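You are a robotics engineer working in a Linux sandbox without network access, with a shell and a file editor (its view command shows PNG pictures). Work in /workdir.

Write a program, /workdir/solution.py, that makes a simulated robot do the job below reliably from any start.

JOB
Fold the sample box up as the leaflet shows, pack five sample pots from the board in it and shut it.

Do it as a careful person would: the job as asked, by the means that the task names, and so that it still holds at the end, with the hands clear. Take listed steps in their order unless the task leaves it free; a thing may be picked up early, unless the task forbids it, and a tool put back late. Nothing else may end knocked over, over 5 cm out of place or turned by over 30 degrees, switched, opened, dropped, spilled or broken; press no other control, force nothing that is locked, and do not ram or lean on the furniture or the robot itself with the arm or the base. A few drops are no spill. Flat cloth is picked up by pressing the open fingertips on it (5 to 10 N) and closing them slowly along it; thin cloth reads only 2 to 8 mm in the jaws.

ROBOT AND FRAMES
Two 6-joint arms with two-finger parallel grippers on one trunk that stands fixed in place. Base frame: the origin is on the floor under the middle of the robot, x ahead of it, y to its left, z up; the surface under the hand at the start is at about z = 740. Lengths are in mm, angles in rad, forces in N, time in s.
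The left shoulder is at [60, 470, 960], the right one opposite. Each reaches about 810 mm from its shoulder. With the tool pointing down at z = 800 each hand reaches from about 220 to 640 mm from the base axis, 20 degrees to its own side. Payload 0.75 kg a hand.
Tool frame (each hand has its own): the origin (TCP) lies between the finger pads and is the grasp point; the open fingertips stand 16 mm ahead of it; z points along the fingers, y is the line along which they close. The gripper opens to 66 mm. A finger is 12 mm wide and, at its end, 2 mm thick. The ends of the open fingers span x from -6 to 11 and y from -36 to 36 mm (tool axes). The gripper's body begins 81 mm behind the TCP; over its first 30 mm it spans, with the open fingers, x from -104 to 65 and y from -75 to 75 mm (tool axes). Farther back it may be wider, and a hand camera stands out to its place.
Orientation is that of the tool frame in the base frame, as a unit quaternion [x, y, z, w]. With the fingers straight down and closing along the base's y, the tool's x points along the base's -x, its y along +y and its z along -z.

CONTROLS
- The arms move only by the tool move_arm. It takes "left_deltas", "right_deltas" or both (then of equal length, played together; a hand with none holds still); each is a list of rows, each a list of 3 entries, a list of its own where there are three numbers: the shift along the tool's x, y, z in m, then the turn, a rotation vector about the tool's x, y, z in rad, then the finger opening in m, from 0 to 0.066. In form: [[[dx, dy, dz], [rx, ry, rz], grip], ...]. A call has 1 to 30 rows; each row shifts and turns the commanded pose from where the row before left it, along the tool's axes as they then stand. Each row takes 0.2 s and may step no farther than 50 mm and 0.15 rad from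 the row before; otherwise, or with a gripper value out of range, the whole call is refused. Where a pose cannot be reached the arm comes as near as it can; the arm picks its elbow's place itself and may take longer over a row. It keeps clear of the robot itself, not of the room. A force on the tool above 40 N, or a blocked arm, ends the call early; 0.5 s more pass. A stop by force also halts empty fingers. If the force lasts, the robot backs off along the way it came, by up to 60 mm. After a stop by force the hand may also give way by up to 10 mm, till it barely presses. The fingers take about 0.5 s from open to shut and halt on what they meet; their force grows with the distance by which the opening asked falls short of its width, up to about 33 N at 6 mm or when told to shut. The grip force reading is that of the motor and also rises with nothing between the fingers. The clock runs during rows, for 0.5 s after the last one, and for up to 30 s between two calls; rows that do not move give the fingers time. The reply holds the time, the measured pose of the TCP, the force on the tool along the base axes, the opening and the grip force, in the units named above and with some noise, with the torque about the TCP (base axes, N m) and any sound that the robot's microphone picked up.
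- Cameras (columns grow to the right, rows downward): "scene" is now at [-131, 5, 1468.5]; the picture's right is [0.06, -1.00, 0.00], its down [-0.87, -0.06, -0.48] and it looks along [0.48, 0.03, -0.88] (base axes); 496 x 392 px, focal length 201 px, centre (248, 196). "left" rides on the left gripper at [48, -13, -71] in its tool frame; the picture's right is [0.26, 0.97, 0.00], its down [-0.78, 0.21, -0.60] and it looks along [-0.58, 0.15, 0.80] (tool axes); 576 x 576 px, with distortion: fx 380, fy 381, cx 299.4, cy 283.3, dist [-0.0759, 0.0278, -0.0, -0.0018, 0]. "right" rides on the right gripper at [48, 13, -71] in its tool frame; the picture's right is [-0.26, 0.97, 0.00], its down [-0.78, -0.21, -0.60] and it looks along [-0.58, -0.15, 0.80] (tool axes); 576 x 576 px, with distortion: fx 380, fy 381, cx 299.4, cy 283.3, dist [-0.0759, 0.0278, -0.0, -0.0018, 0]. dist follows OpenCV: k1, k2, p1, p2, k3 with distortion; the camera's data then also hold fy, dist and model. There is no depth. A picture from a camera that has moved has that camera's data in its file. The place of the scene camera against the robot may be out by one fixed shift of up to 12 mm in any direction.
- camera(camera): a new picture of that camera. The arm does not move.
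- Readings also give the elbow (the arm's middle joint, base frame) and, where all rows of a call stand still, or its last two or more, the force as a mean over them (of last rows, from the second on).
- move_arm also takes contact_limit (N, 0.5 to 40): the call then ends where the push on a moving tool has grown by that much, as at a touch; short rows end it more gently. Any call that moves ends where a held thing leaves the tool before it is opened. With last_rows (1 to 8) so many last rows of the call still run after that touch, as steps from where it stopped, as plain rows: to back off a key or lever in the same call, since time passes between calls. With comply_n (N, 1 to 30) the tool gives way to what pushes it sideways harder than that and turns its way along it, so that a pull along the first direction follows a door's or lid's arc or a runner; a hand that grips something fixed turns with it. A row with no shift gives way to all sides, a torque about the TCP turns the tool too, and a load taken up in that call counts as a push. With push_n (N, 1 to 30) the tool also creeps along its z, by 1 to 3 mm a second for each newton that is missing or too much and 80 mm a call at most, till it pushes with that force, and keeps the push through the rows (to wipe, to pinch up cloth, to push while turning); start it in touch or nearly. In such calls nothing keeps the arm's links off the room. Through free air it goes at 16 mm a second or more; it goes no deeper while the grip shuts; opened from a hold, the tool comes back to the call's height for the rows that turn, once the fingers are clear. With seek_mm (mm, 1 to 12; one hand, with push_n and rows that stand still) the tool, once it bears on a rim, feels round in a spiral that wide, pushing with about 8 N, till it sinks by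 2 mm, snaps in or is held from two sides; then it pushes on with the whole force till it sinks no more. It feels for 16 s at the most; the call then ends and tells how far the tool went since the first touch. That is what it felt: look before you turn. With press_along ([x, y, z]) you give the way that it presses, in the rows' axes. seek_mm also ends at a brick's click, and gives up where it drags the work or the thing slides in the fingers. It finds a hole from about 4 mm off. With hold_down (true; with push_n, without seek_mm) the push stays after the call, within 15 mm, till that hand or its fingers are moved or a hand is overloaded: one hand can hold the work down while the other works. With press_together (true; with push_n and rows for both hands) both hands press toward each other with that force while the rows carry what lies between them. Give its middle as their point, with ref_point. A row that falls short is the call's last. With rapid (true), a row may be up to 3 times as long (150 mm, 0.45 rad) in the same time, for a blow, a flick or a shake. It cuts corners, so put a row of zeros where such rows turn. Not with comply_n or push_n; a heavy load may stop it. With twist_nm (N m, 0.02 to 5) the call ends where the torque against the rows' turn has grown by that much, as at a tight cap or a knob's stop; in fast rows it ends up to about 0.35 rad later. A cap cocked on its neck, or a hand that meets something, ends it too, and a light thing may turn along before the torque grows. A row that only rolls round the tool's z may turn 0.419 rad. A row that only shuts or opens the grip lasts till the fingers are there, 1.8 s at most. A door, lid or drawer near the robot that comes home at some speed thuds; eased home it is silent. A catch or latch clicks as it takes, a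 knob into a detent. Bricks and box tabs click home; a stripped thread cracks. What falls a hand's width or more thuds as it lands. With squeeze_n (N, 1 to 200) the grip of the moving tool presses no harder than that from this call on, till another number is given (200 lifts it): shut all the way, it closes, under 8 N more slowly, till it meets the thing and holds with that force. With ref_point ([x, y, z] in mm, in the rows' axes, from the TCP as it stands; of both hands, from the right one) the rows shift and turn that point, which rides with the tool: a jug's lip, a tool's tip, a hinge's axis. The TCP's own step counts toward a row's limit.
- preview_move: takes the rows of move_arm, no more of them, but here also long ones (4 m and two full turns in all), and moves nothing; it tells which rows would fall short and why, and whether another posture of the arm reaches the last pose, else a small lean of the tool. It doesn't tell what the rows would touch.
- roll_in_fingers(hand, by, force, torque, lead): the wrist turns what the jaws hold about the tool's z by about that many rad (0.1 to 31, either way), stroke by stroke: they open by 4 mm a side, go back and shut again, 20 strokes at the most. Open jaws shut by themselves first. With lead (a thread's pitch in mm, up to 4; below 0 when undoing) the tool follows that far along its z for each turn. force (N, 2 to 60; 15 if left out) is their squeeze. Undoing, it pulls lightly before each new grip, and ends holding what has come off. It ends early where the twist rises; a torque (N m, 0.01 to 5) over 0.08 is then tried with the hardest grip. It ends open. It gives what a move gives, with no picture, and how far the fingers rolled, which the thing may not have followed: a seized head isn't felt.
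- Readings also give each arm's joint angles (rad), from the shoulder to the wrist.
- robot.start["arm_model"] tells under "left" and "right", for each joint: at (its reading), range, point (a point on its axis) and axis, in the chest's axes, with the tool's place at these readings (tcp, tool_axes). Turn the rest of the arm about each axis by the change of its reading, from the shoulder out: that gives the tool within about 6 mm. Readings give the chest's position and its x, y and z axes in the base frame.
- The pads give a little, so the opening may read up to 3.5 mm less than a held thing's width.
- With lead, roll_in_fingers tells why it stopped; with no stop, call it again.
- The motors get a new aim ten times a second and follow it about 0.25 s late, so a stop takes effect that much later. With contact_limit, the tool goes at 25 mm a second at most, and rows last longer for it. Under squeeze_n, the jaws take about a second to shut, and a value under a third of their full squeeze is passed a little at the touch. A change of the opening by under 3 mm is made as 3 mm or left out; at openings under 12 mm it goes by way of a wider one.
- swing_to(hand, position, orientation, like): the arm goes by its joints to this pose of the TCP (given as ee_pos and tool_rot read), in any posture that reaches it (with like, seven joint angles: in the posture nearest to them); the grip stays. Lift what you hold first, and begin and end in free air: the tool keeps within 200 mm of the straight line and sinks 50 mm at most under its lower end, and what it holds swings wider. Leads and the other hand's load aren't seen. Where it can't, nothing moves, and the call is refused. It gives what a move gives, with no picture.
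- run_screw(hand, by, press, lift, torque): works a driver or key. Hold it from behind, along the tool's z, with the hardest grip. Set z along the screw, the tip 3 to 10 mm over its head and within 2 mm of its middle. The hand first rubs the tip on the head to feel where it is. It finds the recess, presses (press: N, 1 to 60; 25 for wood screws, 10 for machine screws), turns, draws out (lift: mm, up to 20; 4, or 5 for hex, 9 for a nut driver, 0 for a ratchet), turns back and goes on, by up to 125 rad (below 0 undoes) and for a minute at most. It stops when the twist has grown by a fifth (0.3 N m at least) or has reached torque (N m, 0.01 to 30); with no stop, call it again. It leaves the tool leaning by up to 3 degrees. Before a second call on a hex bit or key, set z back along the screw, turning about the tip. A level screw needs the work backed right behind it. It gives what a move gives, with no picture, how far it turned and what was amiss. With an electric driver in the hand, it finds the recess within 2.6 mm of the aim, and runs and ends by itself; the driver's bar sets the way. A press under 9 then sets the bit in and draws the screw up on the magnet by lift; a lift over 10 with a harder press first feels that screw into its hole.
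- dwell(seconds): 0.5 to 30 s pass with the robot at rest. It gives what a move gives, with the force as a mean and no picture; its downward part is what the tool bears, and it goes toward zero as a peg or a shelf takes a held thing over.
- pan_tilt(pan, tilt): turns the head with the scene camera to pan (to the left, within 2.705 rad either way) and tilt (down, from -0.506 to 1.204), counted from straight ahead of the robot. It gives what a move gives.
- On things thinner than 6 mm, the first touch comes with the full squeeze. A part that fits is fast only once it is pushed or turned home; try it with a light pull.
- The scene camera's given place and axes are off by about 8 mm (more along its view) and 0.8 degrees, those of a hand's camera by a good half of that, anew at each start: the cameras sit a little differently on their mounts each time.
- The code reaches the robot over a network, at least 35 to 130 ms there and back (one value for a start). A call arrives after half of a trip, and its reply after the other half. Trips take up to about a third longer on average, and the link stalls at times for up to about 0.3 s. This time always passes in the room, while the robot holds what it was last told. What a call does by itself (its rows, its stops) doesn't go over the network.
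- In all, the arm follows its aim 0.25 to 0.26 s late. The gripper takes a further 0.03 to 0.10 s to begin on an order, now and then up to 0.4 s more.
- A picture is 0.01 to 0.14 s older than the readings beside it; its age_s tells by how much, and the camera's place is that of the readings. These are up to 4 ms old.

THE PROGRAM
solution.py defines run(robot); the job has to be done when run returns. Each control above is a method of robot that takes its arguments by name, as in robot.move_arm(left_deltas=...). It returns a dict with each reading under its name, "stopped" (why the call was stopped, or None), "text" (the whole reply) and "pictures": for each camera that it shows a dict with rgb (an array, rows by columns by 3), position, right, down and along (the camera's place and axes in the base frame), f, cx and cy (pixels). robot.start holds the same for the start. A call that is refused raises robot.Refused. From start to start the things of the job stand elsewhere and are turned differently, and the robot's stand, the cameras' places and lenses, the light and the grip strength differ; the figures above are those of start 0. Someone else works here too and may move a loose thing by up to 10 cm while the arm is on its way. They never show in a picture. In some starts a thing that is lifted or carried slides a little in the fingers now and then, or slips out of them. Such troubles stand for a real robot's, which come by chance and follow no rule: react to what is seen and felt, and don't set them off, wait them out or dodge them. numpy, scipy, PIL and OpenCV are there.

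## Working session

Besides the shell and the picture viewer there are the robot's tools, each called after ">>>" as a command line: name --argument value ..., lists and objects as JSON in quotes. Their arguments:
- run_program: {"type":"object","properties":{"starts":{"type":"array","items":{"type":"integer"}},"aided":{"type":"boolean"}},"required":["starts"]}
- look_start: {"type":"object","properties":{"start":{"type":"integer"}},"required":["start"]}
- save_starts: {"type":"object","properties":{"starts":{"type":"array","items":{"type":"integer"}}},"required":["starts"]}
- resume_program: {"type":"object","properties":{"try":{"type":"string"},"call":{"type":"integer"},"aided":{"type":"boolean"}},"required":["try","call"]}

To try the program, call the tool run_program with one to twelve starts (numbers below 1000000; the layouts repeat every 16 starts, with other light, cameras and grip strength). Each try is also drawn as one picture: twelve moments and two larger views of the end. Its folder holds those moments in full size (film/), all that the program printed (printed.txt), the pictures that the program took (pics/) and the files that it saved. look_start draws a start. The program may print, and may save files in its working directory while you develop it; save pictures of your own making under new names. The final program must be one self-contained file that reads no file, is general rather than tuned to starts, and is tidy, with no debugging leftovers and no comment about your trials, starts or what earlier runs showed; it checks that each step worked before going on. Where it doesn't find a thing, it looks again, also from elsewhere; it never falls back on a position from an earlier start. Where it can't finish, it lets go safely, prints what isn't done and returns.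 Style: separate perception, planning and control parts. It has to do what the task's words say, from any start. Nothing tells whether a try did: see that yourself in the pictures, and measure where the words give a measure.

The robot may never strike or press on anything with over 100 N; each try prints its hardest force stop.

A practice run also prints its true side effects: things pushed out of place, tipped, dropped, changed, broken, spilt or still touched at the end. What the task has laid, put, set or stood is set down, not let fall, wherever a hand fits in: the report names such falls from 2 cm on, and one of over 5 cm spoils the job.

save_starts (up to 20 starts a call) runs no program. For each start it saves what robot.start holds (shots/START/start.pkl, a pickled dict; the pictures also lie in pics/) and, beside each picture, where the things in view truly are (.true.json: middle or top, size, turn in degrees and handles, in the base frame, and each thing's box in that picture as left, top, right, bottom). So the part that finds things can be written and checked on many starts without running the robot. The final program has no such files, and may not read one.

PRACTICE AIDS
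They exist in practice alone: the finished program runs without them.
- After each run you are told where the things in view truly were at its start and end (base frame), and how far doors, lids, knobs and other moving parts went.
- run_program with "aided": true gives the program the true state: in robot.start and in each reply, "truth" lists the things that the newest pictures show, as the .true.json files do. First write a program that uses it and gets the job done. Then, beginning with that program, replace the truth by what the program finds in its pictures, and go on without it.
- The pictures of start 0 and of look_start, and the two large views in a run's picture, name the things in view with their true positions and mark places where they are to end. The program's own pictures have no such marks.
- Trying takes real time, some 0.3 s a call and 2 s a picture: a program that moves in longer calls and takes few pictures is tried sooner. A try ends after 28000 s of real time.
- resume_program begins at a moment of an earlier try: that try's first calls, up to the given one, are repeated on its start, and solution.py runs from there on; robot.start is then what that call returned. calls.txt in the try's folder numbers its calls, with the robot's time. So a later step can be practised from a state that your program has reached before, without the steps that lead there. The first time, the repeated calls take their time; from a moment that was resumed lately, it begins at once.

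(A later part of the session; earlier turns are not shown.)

```bash
cd /workdir && ls && wc -l src/*.py dev/h.py && cat mk.sh && cat final.py && cat ed.py 2>/dev/null | head -50
```

```text
cam.py
dev
ed.py
edgeres.py
errfit.py
errfit2.py
final.py
fing.py
fing2.py
flatfit.py
geo_truth.py
ident.py
ident2.py
ident3.py
ident4.py
kin0.py
lay.py
mk.sh
mm.py
mont.py
mosaic.py
o.sh
pics
rect.py
runs
servo.py
shape.py
shots
solution.py
src
start0
tmp
   498 src/a_base.py
   528 src/b_vision.py
   866 src/c_plan.py
   173 src/d_control.py
   619 src/e_job.py
   106 dev/h.py
  2790 total
#!/bin/bash
cd /workdir; cat src/a_base.py src/b_vision.py src/c_plan.py src/d_control.py src/e_job.py dev/h.py "$@" > solution.py; python -c "exec(open('solution.py').read())"
import re
s=''.join(open(f'src/{n}.py').read() for n in ('a_base','b_vision','c_plan','d_control','e_job'))
s='\n'.join(l for l in s.split('\n') if not re.match(r'\s*(self\.(note|mark|mark_before)\(|pinched = )',l))
open('solution.py','w').write(s)
compile(s,'solution.py','exec')
print(len(s.split('\n')),'lines; long:',sum(len(l)>132 for l in s.split('\n')))
def sub(f,a,b,n=1):
    f={'A':'src/a_base.py','B':'src/b_vision.py','C':'src/c_plan.py','D':'src/d_control.py','J':'src/e_job.py','H':'dev/h.py'}.get(f,f)
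    s=open(f).read(); assert s.count(a)>=1,(f,a); assert n==0 or s.count(a)==1,('many',f,a); open(f,'w').write(s.replace(a,b))
def between(f,a,b,new):
    f={'A':'src/a_base.py','B':'src/b_vision.py','C':'src/c_plan.py','D':'src/d_control.py','J':'src/e_job.py','H':'dev/h.py'}.get(f,f)
    s=open(f).read(); assert s.count(a)==1,(f,a,s.count(a)); i=s.index(a); j=s.index(b,i+1); open(f,'w').write(s[:i]+new+s[j:])
```

```bash
cd /workdir && cat src/a_base.py
```

```text
"""Fold a roll-end sample box, pack five pots in it and shut it.

Parts: geometry, models (arms, hands, box), perception, planning, control, and the job itself.
Lengths are in mm. Joint angles are in rad, all other angles in degrees. The box frame has its origin on the table
under the middle of the base panel, Y toward the lid and X to the right as seen from the front wall.
"""
import contextlib
import functools
import itertools
import re
from dataclasses import dataclass, field, replace

import cv2
import numpy as np
from scipy.ndimage import distance_transform_edt, map_coordinates
from scipy.sparse import coo_matrix
from scipy.sparse.csgraph import dijkstra
from scipy.spatial import cKDTree
from scipy.spatial.distance import cdist
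from scipy.spatial.transform import Rotation, Slerp


class Trouble(Exception):
    """A step cannot go on as it was planned."""


# ======================================================================================================================
# Geometry
# ======================================================================================================================

X, Y, Z = np.eye(3)


def sind(angle):
    return np.sin(np.radians(angle))


def cosd(angle):
    return np.cos(np.radians(angle))


def unit(v):
    v = np.asarray(v, float)
    return v / np.maximum(np.linalg.norm(v, axis=-1, keepdims=True), 1e-12)


def spin(axis, angle):
    """Rotation matrices about coordinate axis 0, 1 or 2 for any array of angles in rad."""
    angle = np.asarray(angle, float)
    i, j = (axis + 1) % 3, (axis + 2) % 3
    rot = np.zeros(angle.shape + (3, 3))
    rot[..., axis, axis] = 1
    rot[..., i, i] = rot[..., j, j] = np.cos(angle)
    rot[..., j, i] = np.sin(angle)
    rot[..., i, j] = -rot[..., j, i]
    return rot


def turn(axis, degrees):
    return spin(axis, np.radians(degrees))


def from_rotvec(v):
    return cv2.Rodrigues(np.asarray(v, float))[0]


def to_rotvec(rot):
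    return Rotation.from_matrix(rot).as_rotvec()


def rotate(rot, v):
    return (rot @ np.asarray(v, float)[..., None])[..., 0]


def wrap(degrees):
    return (degrees + 180.0) % 360.0 - 180.0


def vectors(x, y, z):
    return np.stack(np.broadcast_arrays(x, y, z), axis=-1).astype(float)


def ramp(start, end, step):
    """Even values after start, up to and with end, at most step apart."""
    start, end = np.asarray(start, float), np.asarray(end, float)
    count = max(1, int(np.ceil(np.linalg.norm(end - start) / step)))
    return np.linspace(start, end, count + 1)[1:]


def polyline(points, step):
    points = np.asarray(points, float)
    return np.concatenate([points[:1]] + [ramp(a, b, step) for a, b in zip(points, points[1:])])


@dataclass
class Frame:
    origin: np.ndarray
    rot: np.ndarray

    @staticmethod
    def flat(x, y, yaw, z=0.0):
        return Frame(np.array([x, y, z], float), turn(2, yaw))

    @staticmethod
    def of_step(step):
        """The frame that is shifted by the first three numbers and turned by the last three."""
        return Frame(np.array(step[:3], float), from_rotvec(np.radians(step[3:])))

    def __matmul__(self, inner):
        return Frame(self.out(inner.origin), self.rot @ inner.rot)

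    def inverse(self):
        return Frame(self.into(np.zeros(3)), self.rot.T)

    def out(self, points):
        return np.asarray(points, float) @ self.rot.T + self.origin

    def into(self, points):
        return (np.asarray(points, float) - self.origin) @ self.rot


@dataclass
class Solid:
    """A block whose upright edges may be rounded off, up to a cylinder."""
    frame: Frame
    half: tuple
    rounding: float = 0.0

    def distance(self, points):
        beyond = np.abs(self.frame.into(points)) - self.half
        flat = beyond[..., :2] + self.rounding
        side = np.hypot(*np.moveaxis(np.maximum(flat, 0), -1, 0)) + np.minimum(flat.max(-1), 0) - self.rounding
        top = beyond[..., 2]
        return np.hypot(np.maximum(side, 0), np.maximum(top, 0)) + np.minimum(np.maximum(side, top), 0)

    def hides(self, eye, points, margin=0.0):
        start = self.frame.into(eye)
        ray = self.frame.into(points) - start + 1e-9
        half = np.add(self.half, margin)
        one, other = (-half - start) / ray, (half - start) / ray
        return np.maximum(np.minimum(one, other).max(-1), 0) < np.minimum(np.maximum(one, other).min(-1), 1)


# ======================================================================================================================
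# Models: arms and hands
# ======================================================================================================================

HANDS = ('left', 'right')
OTHER = {'left': 'right', 'right': 'left'}
TABLE_Z = 740.0
SHOULDER = {'left': np.array([60.0, 470.0, 960.0]), 'right': np.array([60.0, -470.0, 960.0])}
UPPER_ARM, FOREARM, WRIST_TO_TCP = np.array([59.5, 0.0, 300.0]), 300.0, 199.8
JOINT_RANGE = np.array([[-3.054, 3.054], [-1.815, 1.2217], [0.3, 3.107], [-3.054, 3.054], [0.25, 2.199], [-3.054, 3.054]])
JOINT_STIFFNESS = np.array([75.0, 262.0, 330.0, 70.0, 145.0, 18.0])
FULL_GAP, TIP_AHEAD, PADS = 66.0, 16.0, np.array([4.0, 0.0, 8.0])
TABLE = Solid(Frame.flat(510, 200, 0, TABLE_Z), (290, 500, 100))
PLINTH = Solid(Frame.flat(-67, 0, 0, 805), (250, 700, 33))
COLUMN = Solid(Frame.flat(0, 0, 0, 400), (85, 85, 400), 85)


class Arm:
    """Where the links of one arm are, for an array of joint angles."""

    def __init__(self, hand, q):
        q = np.asarray(q, float)
        waist = spin(2, q[..., 0])
        upper = waist @ spin(1, q[..., 1])
        fore = upper @ spin(1, q[..., 2])
        rolled = fore @ spin(2, q[..., 3])
        self.rot = rolled @ spin(1, q[..., 4]) @ spin(2, q[..., 5])
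        self.shoulder = np.broadcast_to(SHOULDER[hand], q.shape[:-1] + (3,))
        self.elbow = self.shoulder + upper @ UPPER_ARM
        self.wrist = self.elbow + fore[..., 2] * FOREARM
        self.tcp = self.wrist + self.rot[..., 2] * WRIST_TO_TCP
        self.axes = np.stack([waist[..., 2], waist[..., 1], waist[..., 1], fore[..., 2], rolled[..., 1],
                              self.rot[..., 2]], axis=-2)
        self.pivots = np.stack([self.shoulder] * 2 + [self.elbow] + [self.wrist] * 3, axis=-2)

    def torques(self, point, force):
        """Joint torques in N m that go with a force at a point of the hand."""
        levers = np.cross(self.axes, point[..., None, :] - self.pivots)
        return (levers * np.asarray(force, float)[..., None, :]).sum(-1) / 1000

    def weight_torques(self):
        fore = self.wrist - self.elbow
        masses = [(0.8, self.shoulder + 0.75 * (self.elbow - self.shoulder), 1), (0.35, self.elbow + 0.35 * fore, 2),
                  (0.42, self.elbow + 0.83 * fore, 3), (0.12, self.wrist + 46 * self.rot[..., 2], 4),
                  (0.75, self.wrist + self.rot @ np.array([-10.0, 0.0, 110.0]), 5)]
        return sum(self.torques(place, -9.81 * mass * Z) * (np.arange(6) <= last) for mass, place, last in masses)

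    def balls(self, gap):
        """Centres of the balls that cover fingers, hand and forearm, in the order of BALL_RADII."""
        hand = hand_balls(gap) @ np.swapaxes(self.rot, -1, -2) + self.tcp[..., None, :]
        fore = self.wrist[..., None, :] + FOREARM_BALLS[:, None] * (self.elbow - self.wrist)[..., None, :]
        return np.concatenate([hand, fore], axis=-2)


def solve_arm(hand, tcp, rot):
    """Joint angles for tool poses, elbow up and wrist bent down. Beyond its length the arm is stretched out."""
    x, y, z = np.moveaxis(tcp - rot[..., 2] * WRIST_TO_TCP - SHOULDER[hand], -1, 0)
    upper, offset = np.linalg.norm(UPPER_ARM), np.arctan2(UPPER_ARM[0], UPPER_ARM[2])
    cosine = np.clip((x * x + y * y + z * z - upper ** 2 - FOREARM ** 2) / (2 * upper * FOREARM), -1, 1)
    bend = np.arccos(cosine)
    waist = np.arctan2(y, x)
    shoulder = np.arctan2(np.hypot(x, y), z) - np.arctan2(FOREARM * np.sin(bend), upper + FOREARM * cosine) - offset
    wrist = np.swapaxes(spin(2, waist) @ spin(1, shoulder + bend + offset), -1, -2) @ rot
    return np.stack([waist, shoulder, bend + offset, np.arctan2(wrist[..., 1, 2], wrist[..., 0, 2]),
                     np.arccos(np.clip(wrist[..., 2, 2], -1, 1)), np.arctan2(wrist[..., 2, 1], -wrist[..., 2, 0])], -1)


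def cover_hand():
    """Balls (x, y, z, radius) in the tool frame, for shut fingers, and the finger that each one rides on."""
    finger = [(x, y, z, r) for xs, y, z, r in [((1, 7), 1.7, 13, 2.6), ((-1, 9), 4, 4, 4), ((-3, 10), 6, -6, 6),
                                               ((-5, 12), 9, -18, 8), ((-10, 3, 16), 13, -33, 10),
                                               ((-16, 2, 19), 16, -48, 12), ((-10, 10), 17, -64, 12)] for x in xs]
    body = [(x, y, -85, 13) for x in (-9, 9) for y in (-64, -43, -21, 0, 21, 43, 64)]
    body += [(x, y, z, 20) for x in (-19, -2) for y in (-13, 13) for z in (-110, -135)]
    body += [(x, y, z, 17) for x, z in ((-97, -113), (-76, -121), (-50, -118)) for y in (-9, 9)]
    body += [(x, y, -84, 14) for x in (32, 52) for y in (-13, 13)]
    body += [(-3, 0, z, 40) for z in (-165, -195)]
    balls = [(x, side * y, z, r) for side in (-1, 1) for x, y, z, r in finger] + body
    return np.array(balls, float), np.repeat([-1.0, 1.0, 0.0], [len(finger), len(finger), len(body)])


HAND_BALLS, BALL_SIDES = cover_hand()
FOREARM_BALLS = np.linspace(0.15, 0.9, 6)
BALL_RADII = np.r_[HAND_BALLS[:, 3], np.full(len(FOREARM_BALLS), 36.0)]
ON_FINGER = np.r_[BALL_SIDES != 0, np.zeros(len(FOREARM_BALLS), bool)]


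def hand_balls(gap):
    return HAND_BALLS[:, :3] + np.multiply.outer(np.asarray(gap, float) / 2, BALL_SIDES)[..., None] * Y


def hand_rot(heading=0.0, tilt=0.0, lean=0.0, flip=1):
    """Fingers down, closing along the heading; the wrist tilts toward the heading and leans to the left of it.

    The finger at flip * y of the tool is the one that lies ahead."""
    upright = np.array([[0.0, flip, 0.0], [flip, 0.0, 0.0], [0.0, 0.0, -1.0]])
    return turn(2, heading) @ turn(1, tilt) @ turn(0, -np.asarray(lean, float)) @ upright


def fingertip(rot, side=0, gap=0.0):
    """In the tool frame, the lowest point of one finger's end (side +-1) or the point between the two (side 0)."""
    return vectors(4 - 5 * np.clip(10 * rot[..., 2, 0], -1, 1), np.multiply(side, gap) / 2, TIP_AHEAD)


@dataclass
class Stroke:
    """Poses of a hand in a row, with the finger gap, the opening to ask for, and the force to exert at the tip."""
    tcp: np.ndarray
    rot: np.ndarray
    tip: np.ndarray
    gap: np.ndarray
    grip: np.ndarray
    force: np.ndarray

    @staticmethod
    def of_tip(points, rot, gap=0.0, side=0, grip=None, force=(0, 0, 0)):
        points, rot = np.atleast_2d(np.asarray(points, float)), np.asarray(rot, float).reshape(-1, 3, 3)
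        count = max(len(points), len(rot), np.size(gap), np.size(grip), len(np.atleast_2d(force)))
        rot, gap = np.broadcast_to(rot, (count, 3, 3)), np.broadcast_to(np.asarray(gap, float), count)
        points = np.broadcast_to(points, (count, 3))
        grip = np.clip(np.broadcast_to(gap if grip is None else grip, count), 0, FULL_GAP)
        return Stroke(points - rotate(rot, fingertip(rot, side, gap)), rot, points, gap, grip,
                      np.broadcast_to(np.asarray(force, float), (count, 3)))

    @staticmethod
    def of_pads(points, rot, gap=0.0):
        """Poses with the middle of the finger pads at these points."""
        return Stroke.of_tip(points + rotate(rot, fingertip(rot) - PADS), rot, gap)

    def __len__(self):
        return len(self.tcp)

    def __add__(self, other):
        return Stroke(*(np.concatenate(pair) for pair in zip(vars(self).values(), vars(other).values())))

    def __getitem__(self, rows):
        rows = [rows] if np.isscalar(rows) else rows
        return Stroke(*(part[rows] for part in vars(self).values()))

    def placed(self, frame):
        return Stroke(frame.out(self.tcp), frame.rot @ self.rot, frame.out(self.tip), self.gap, self.grip,
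                      self.force @ frame.rot.T)

    def shifted(self, by):
        return replace(self, tcp=self.tcp + by, tip=self.tip + by)

    def turned(self, rot):
        """The same way of the tip, with the hand turned about it."""
        return replace(self, tcp=self.tip + (self.tcp - self.tip) @ rot.T, rot=rot @ self.rot)

    def onward(self, by, step):
        """A straight move on from the last pose."""
        shifts = ramp(np.zeros(3), by, step)
        return self[[-1] * len(shifts)].shifted(shifts)

    def pushing(self, force):
        return replace(self, force=np.broadcast_to(np.asarray(force, float), self.force.shape))

    def widened(self, by):
        """The same way of one fingertip, with the other finger so much farther from it."""
        across = self.rot[..., 1]
        side = np.sign(((self.tip - self.tcp) * across).sum(-1, keepdims=True))
        return replace(self, tcp=self.tcp - side * across * by / 2, gap=self.gap + by, grip=np.clip(self.grip + by, 0, FULL_GAP))

    def shut(self):
        return replace(self, grip=np.zeros(len(self)))

    def opened(self, gap):
        return replace(self, gap=np.full(len(self), float(gap)), grip=np.full(len(self), float(gap)))


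# ======================================================================================================================
# Models: the box and the things around it
# ======================================================================================================================

CARD = 3.0
POT_RADIUS, POT_HEIGHT, POT_LID, POT_COUNT = 21.0, 25.0, 9.0, 5
BOARD_HALF = (80.0, 120.0, 4.5)
LEAFLET_SHEET = np.array([(-210, -96.5, 0), (210, -96.5, 0), (210, 40, 265), (-210, 40, 265)])
TAB_SPAN, TAB_LENGTH, SLOT_SPAN, SLOT_ROW = (39, 72), 2.8, (38, 74), (-69.5, -65.5)


@dataclass
class Panel:
    """A panel of the flat blank: its outline, the middle of its crease, and the heading from it to its parent."""
    parent: str
    crease: tuple
    heading: float
    outline: list

    def __post_init__(self):
        self.outline = np.array(self.outline, float)
        self.frame = Frame.flat(*self.crease, self.heading)
        self.length = -self.frame.into(vectors(*self.outline.T, 0))[:, 0].min()

    def mirrored(self):
        return Panel(self.parent.replace('right', 'left'), (-self.crease[0], self.crease[1]), 180 - self.heading,
                     self.outline[::-1] * (-1, 1))

    def folded(self, angle):
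        """The move that takes the flat panel to this angle against its parent."""
        hinge = self.frame.origin + Z * CARD / 2
        rot = self.frame.rot @ turn(1, angle) @ self.frame.rot.T
        return Frame(hinge - rot @ hinge, rot)


def cut_blank():
    def both(half):
        return half + [(-x, y) for x, y in half[::-1]]

    panels = {
        'base': Panel('', (0, 0), 0, both([(101.5, -74), (101.5, 74)])),
        'right side': Panel('base', (101.5, 0), 180, [(101.5, -70.7), (150.8, -70.7), (150.8, 70.8), (101.5, 70.8)]),
        'right front ear': Panel('right side', (126, -70.7), 90,
                                 [(104.2, -70.7), (104.2, -129.8), (139, -129.8), (148.7, -110), (148.7, -70.7)]),
        'right back ear': Panel('right side', (126, 70.8), -90,
                                [(103.5, 70.8), (148.5, 70.8), (148.5, 108.5), (138.5, 128.6), (103.5, 128.6)]),
        'front wall': Panel('base', (0, -74), 90, both([(102.4, -123.4), (102.4, -74)])),
        'wall top': Panel('front wall', (0, -123.4), 90, both([(98.3, -130.1), (98.5, -123.4)])),
        'inner wall': Panel('wall top', (0, -130.1), 90, both([(96.7, -175.6), (98.3, -130.1)])),
        'back wall': Panel('base', (0, 74), -90, both([(101.3, 74), (101.3, 123.2)])),
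        'lid': Panel('back wall', (0, 123.2), -90, both([(96.8, 123.2), (96.8, 261.2)])),
        'right lid wing': Panel('lid', (96.8, 207), 180, [(96.8, 129), (106.5, 133), (115.8, 140.7), (125.7, 153.5),
                                                          (136.4, 174.6), (136.4, 239), (96.8, 253.8)]),
        'lid flap': Panel('lid', (0, 261.5), -90, both([(90.8, 261.5), (79.3, 300)])),
    }
    panels.update({name.replace('right', 'left'): p.mirrored() for name, p in panels.items() if 'right' in name})
    return panels


PANELS = cut_blank()


def lineage(name):
    """A panel and those that it hangs on."""
    return [name] + lineage(PANELS[name].parent) if name else []


@dataclass
class Box:
    x: float
    y: float
    yaw: float
    angles: dict = field(default_factory=lambda: dict.fromkeys(list(PANELS)[1:], 0.0))

    @property
    def frame(self):
        return on_table(self.place)

    @property
    def place(self):
        return np.array([self.x, self.y, self.yaw])

    def at(self, place):
        return Box(*map(float, place), dict(self.angles))

    def bent(self, angles):
        return Box(self.x, self.y, self.yaw, {**self.angles, **angles})

    def panel_frames(self):
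        """For each panel, the frame that takes its points in the flat blank to where they now are."""
        frames = {'base': self.frame}
        for name, angle in self.angles.items():
            frames[name] = frames[PANELS[name].parent] @ PANELS[name].folded(angle)
        return frames

    def solids(self):
        result = {}
        for name, frame in self.panel_frames().items():
            low, high = PANELS[name].outline.min(0), PANELS[name].outline.max(0)
            result[name] = Solid(frame @ Frame.flat(*(low + high) / 2, 0, CARD / 2), (*(high - low) / 2, CARD / 2))
        return result

    def raised_solids(self):
        return {name: solid for name, solid in self.solids().items() if solid.frame.origin[2] > TABLE_Z + 1.5 * CARD}

    def rim(self, step, hung_on=('base',)):
        """Points along the outlines of these panels and of all that hang on them."""
        rims = [frame.out(polyline(vectors(*np.r_[PANELS[name].outline, PANELS[name].outline[:1]].T, CARD / 2), step)[1:])
                for name, frame in self.panel_frames().items() if set(lineage(name)) & set(hung_on)]
        return np.concatenate([np.empty((0, 3)), *rims])


def apart(box, other):
    """How far the corners of two bases lie from each other, at the most."""
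    corners = vectors(*PANELS['base'].outline.T, 0)
    return np.linalg.norm(box.frame.out(corners) - other.frame.out(corners), axis=1).max()


def on_table(place):
    return Frame.flat(*place, TABLE_Z)


def board_solid(place):
    return Solid(on_table(place) @ Frame.flat(0, 0, 0, BOARD_HALF[2]), BOARD_HALF)


def leaflet_solids(place):
    """The leaning sheet and the plate that it stands on."""
    if place is None:
        return []
    (half, foot, _), (_, top, height) = LEAFLET_SHEET[1:3]
    sheet = Frame(np.array([0, (foot + top) / 2, height / 2]), turn(0, np.degrees(np.arctan2(height, top - foot))))
    return [Solid(on_table(place) @ sheet, (half, np.hypot(height, top - foot) / 2, 2)),
            Solid(on_table(place) @ Frame.flat(0, 0, 0, 10), (half, -foot, 10))]


def pot_solid(foot, margin=0.0):
    radius, half = POT_RADIUS + margin, POT_HEIGHT / 2
    return Solid(Frame.flat(foot[0], foot[1], 0, foot[2] + half), (radius, radius, half + margin), radius)


@dataclass
class World:
    """All that is known of the table: places of box, board and leaflet, feet of loose pots, spots of packed ones."""
    box: Box
    board: np.ndarray
    leaflet: np.ndarray
    pots: list
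    packed: list = field(default_factory=list)

    def things(self):
        return [board_solid(self.board), *leaflet_solids(self.leaflet), *map(pot_solid, self.pots)]

    def fixtures(self):
        return [PLINTH, COLUMN, *self.things()]

    def screens(self):
        """The things that may hide a part of the box."""
        return self.things() + self.contents()

    def contents(self):
        return [pot_solid(self.box.frame.out([x, y, CARD])) for x, y in self.packed]

    def foot(self, x, y):
        """The point on which a pot would stand here: in the box, on the board or on the table."""
        point = np.array([x, y, TABLE_Z])
        return point + Z * (CARD if self.in_box(point) else 2 * BOARD_HALF[2] * (board_solid(self.board).distance(point + Z) < 0))

    def in_box(self, point):
        return bool((np.abs(self.box.frame.into(point)[:2]) < PANELS['base'].outline.max(0)).all())

    def may_stand(self, x, y):
        """Whether a pot outside the box can be here."""
        point = self.foot(x, y) + POT_HEIGHT * Z
        return not self.in_box(point) and all(solid.distance(point) > 0 for solid in [PLINTH, *leaflet_solids(self.leaflet)])

    def without(self, pot):
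        return replace(self, pots=[other for other in self.pots if np.linalg.norm(other - pot) > POT_RADIUS])

    def bent(self, angles):
        return replace(self, box=self.box.bent(angles))

    def at(self, place):
        return replace(self, box=self.box.at(place))
```

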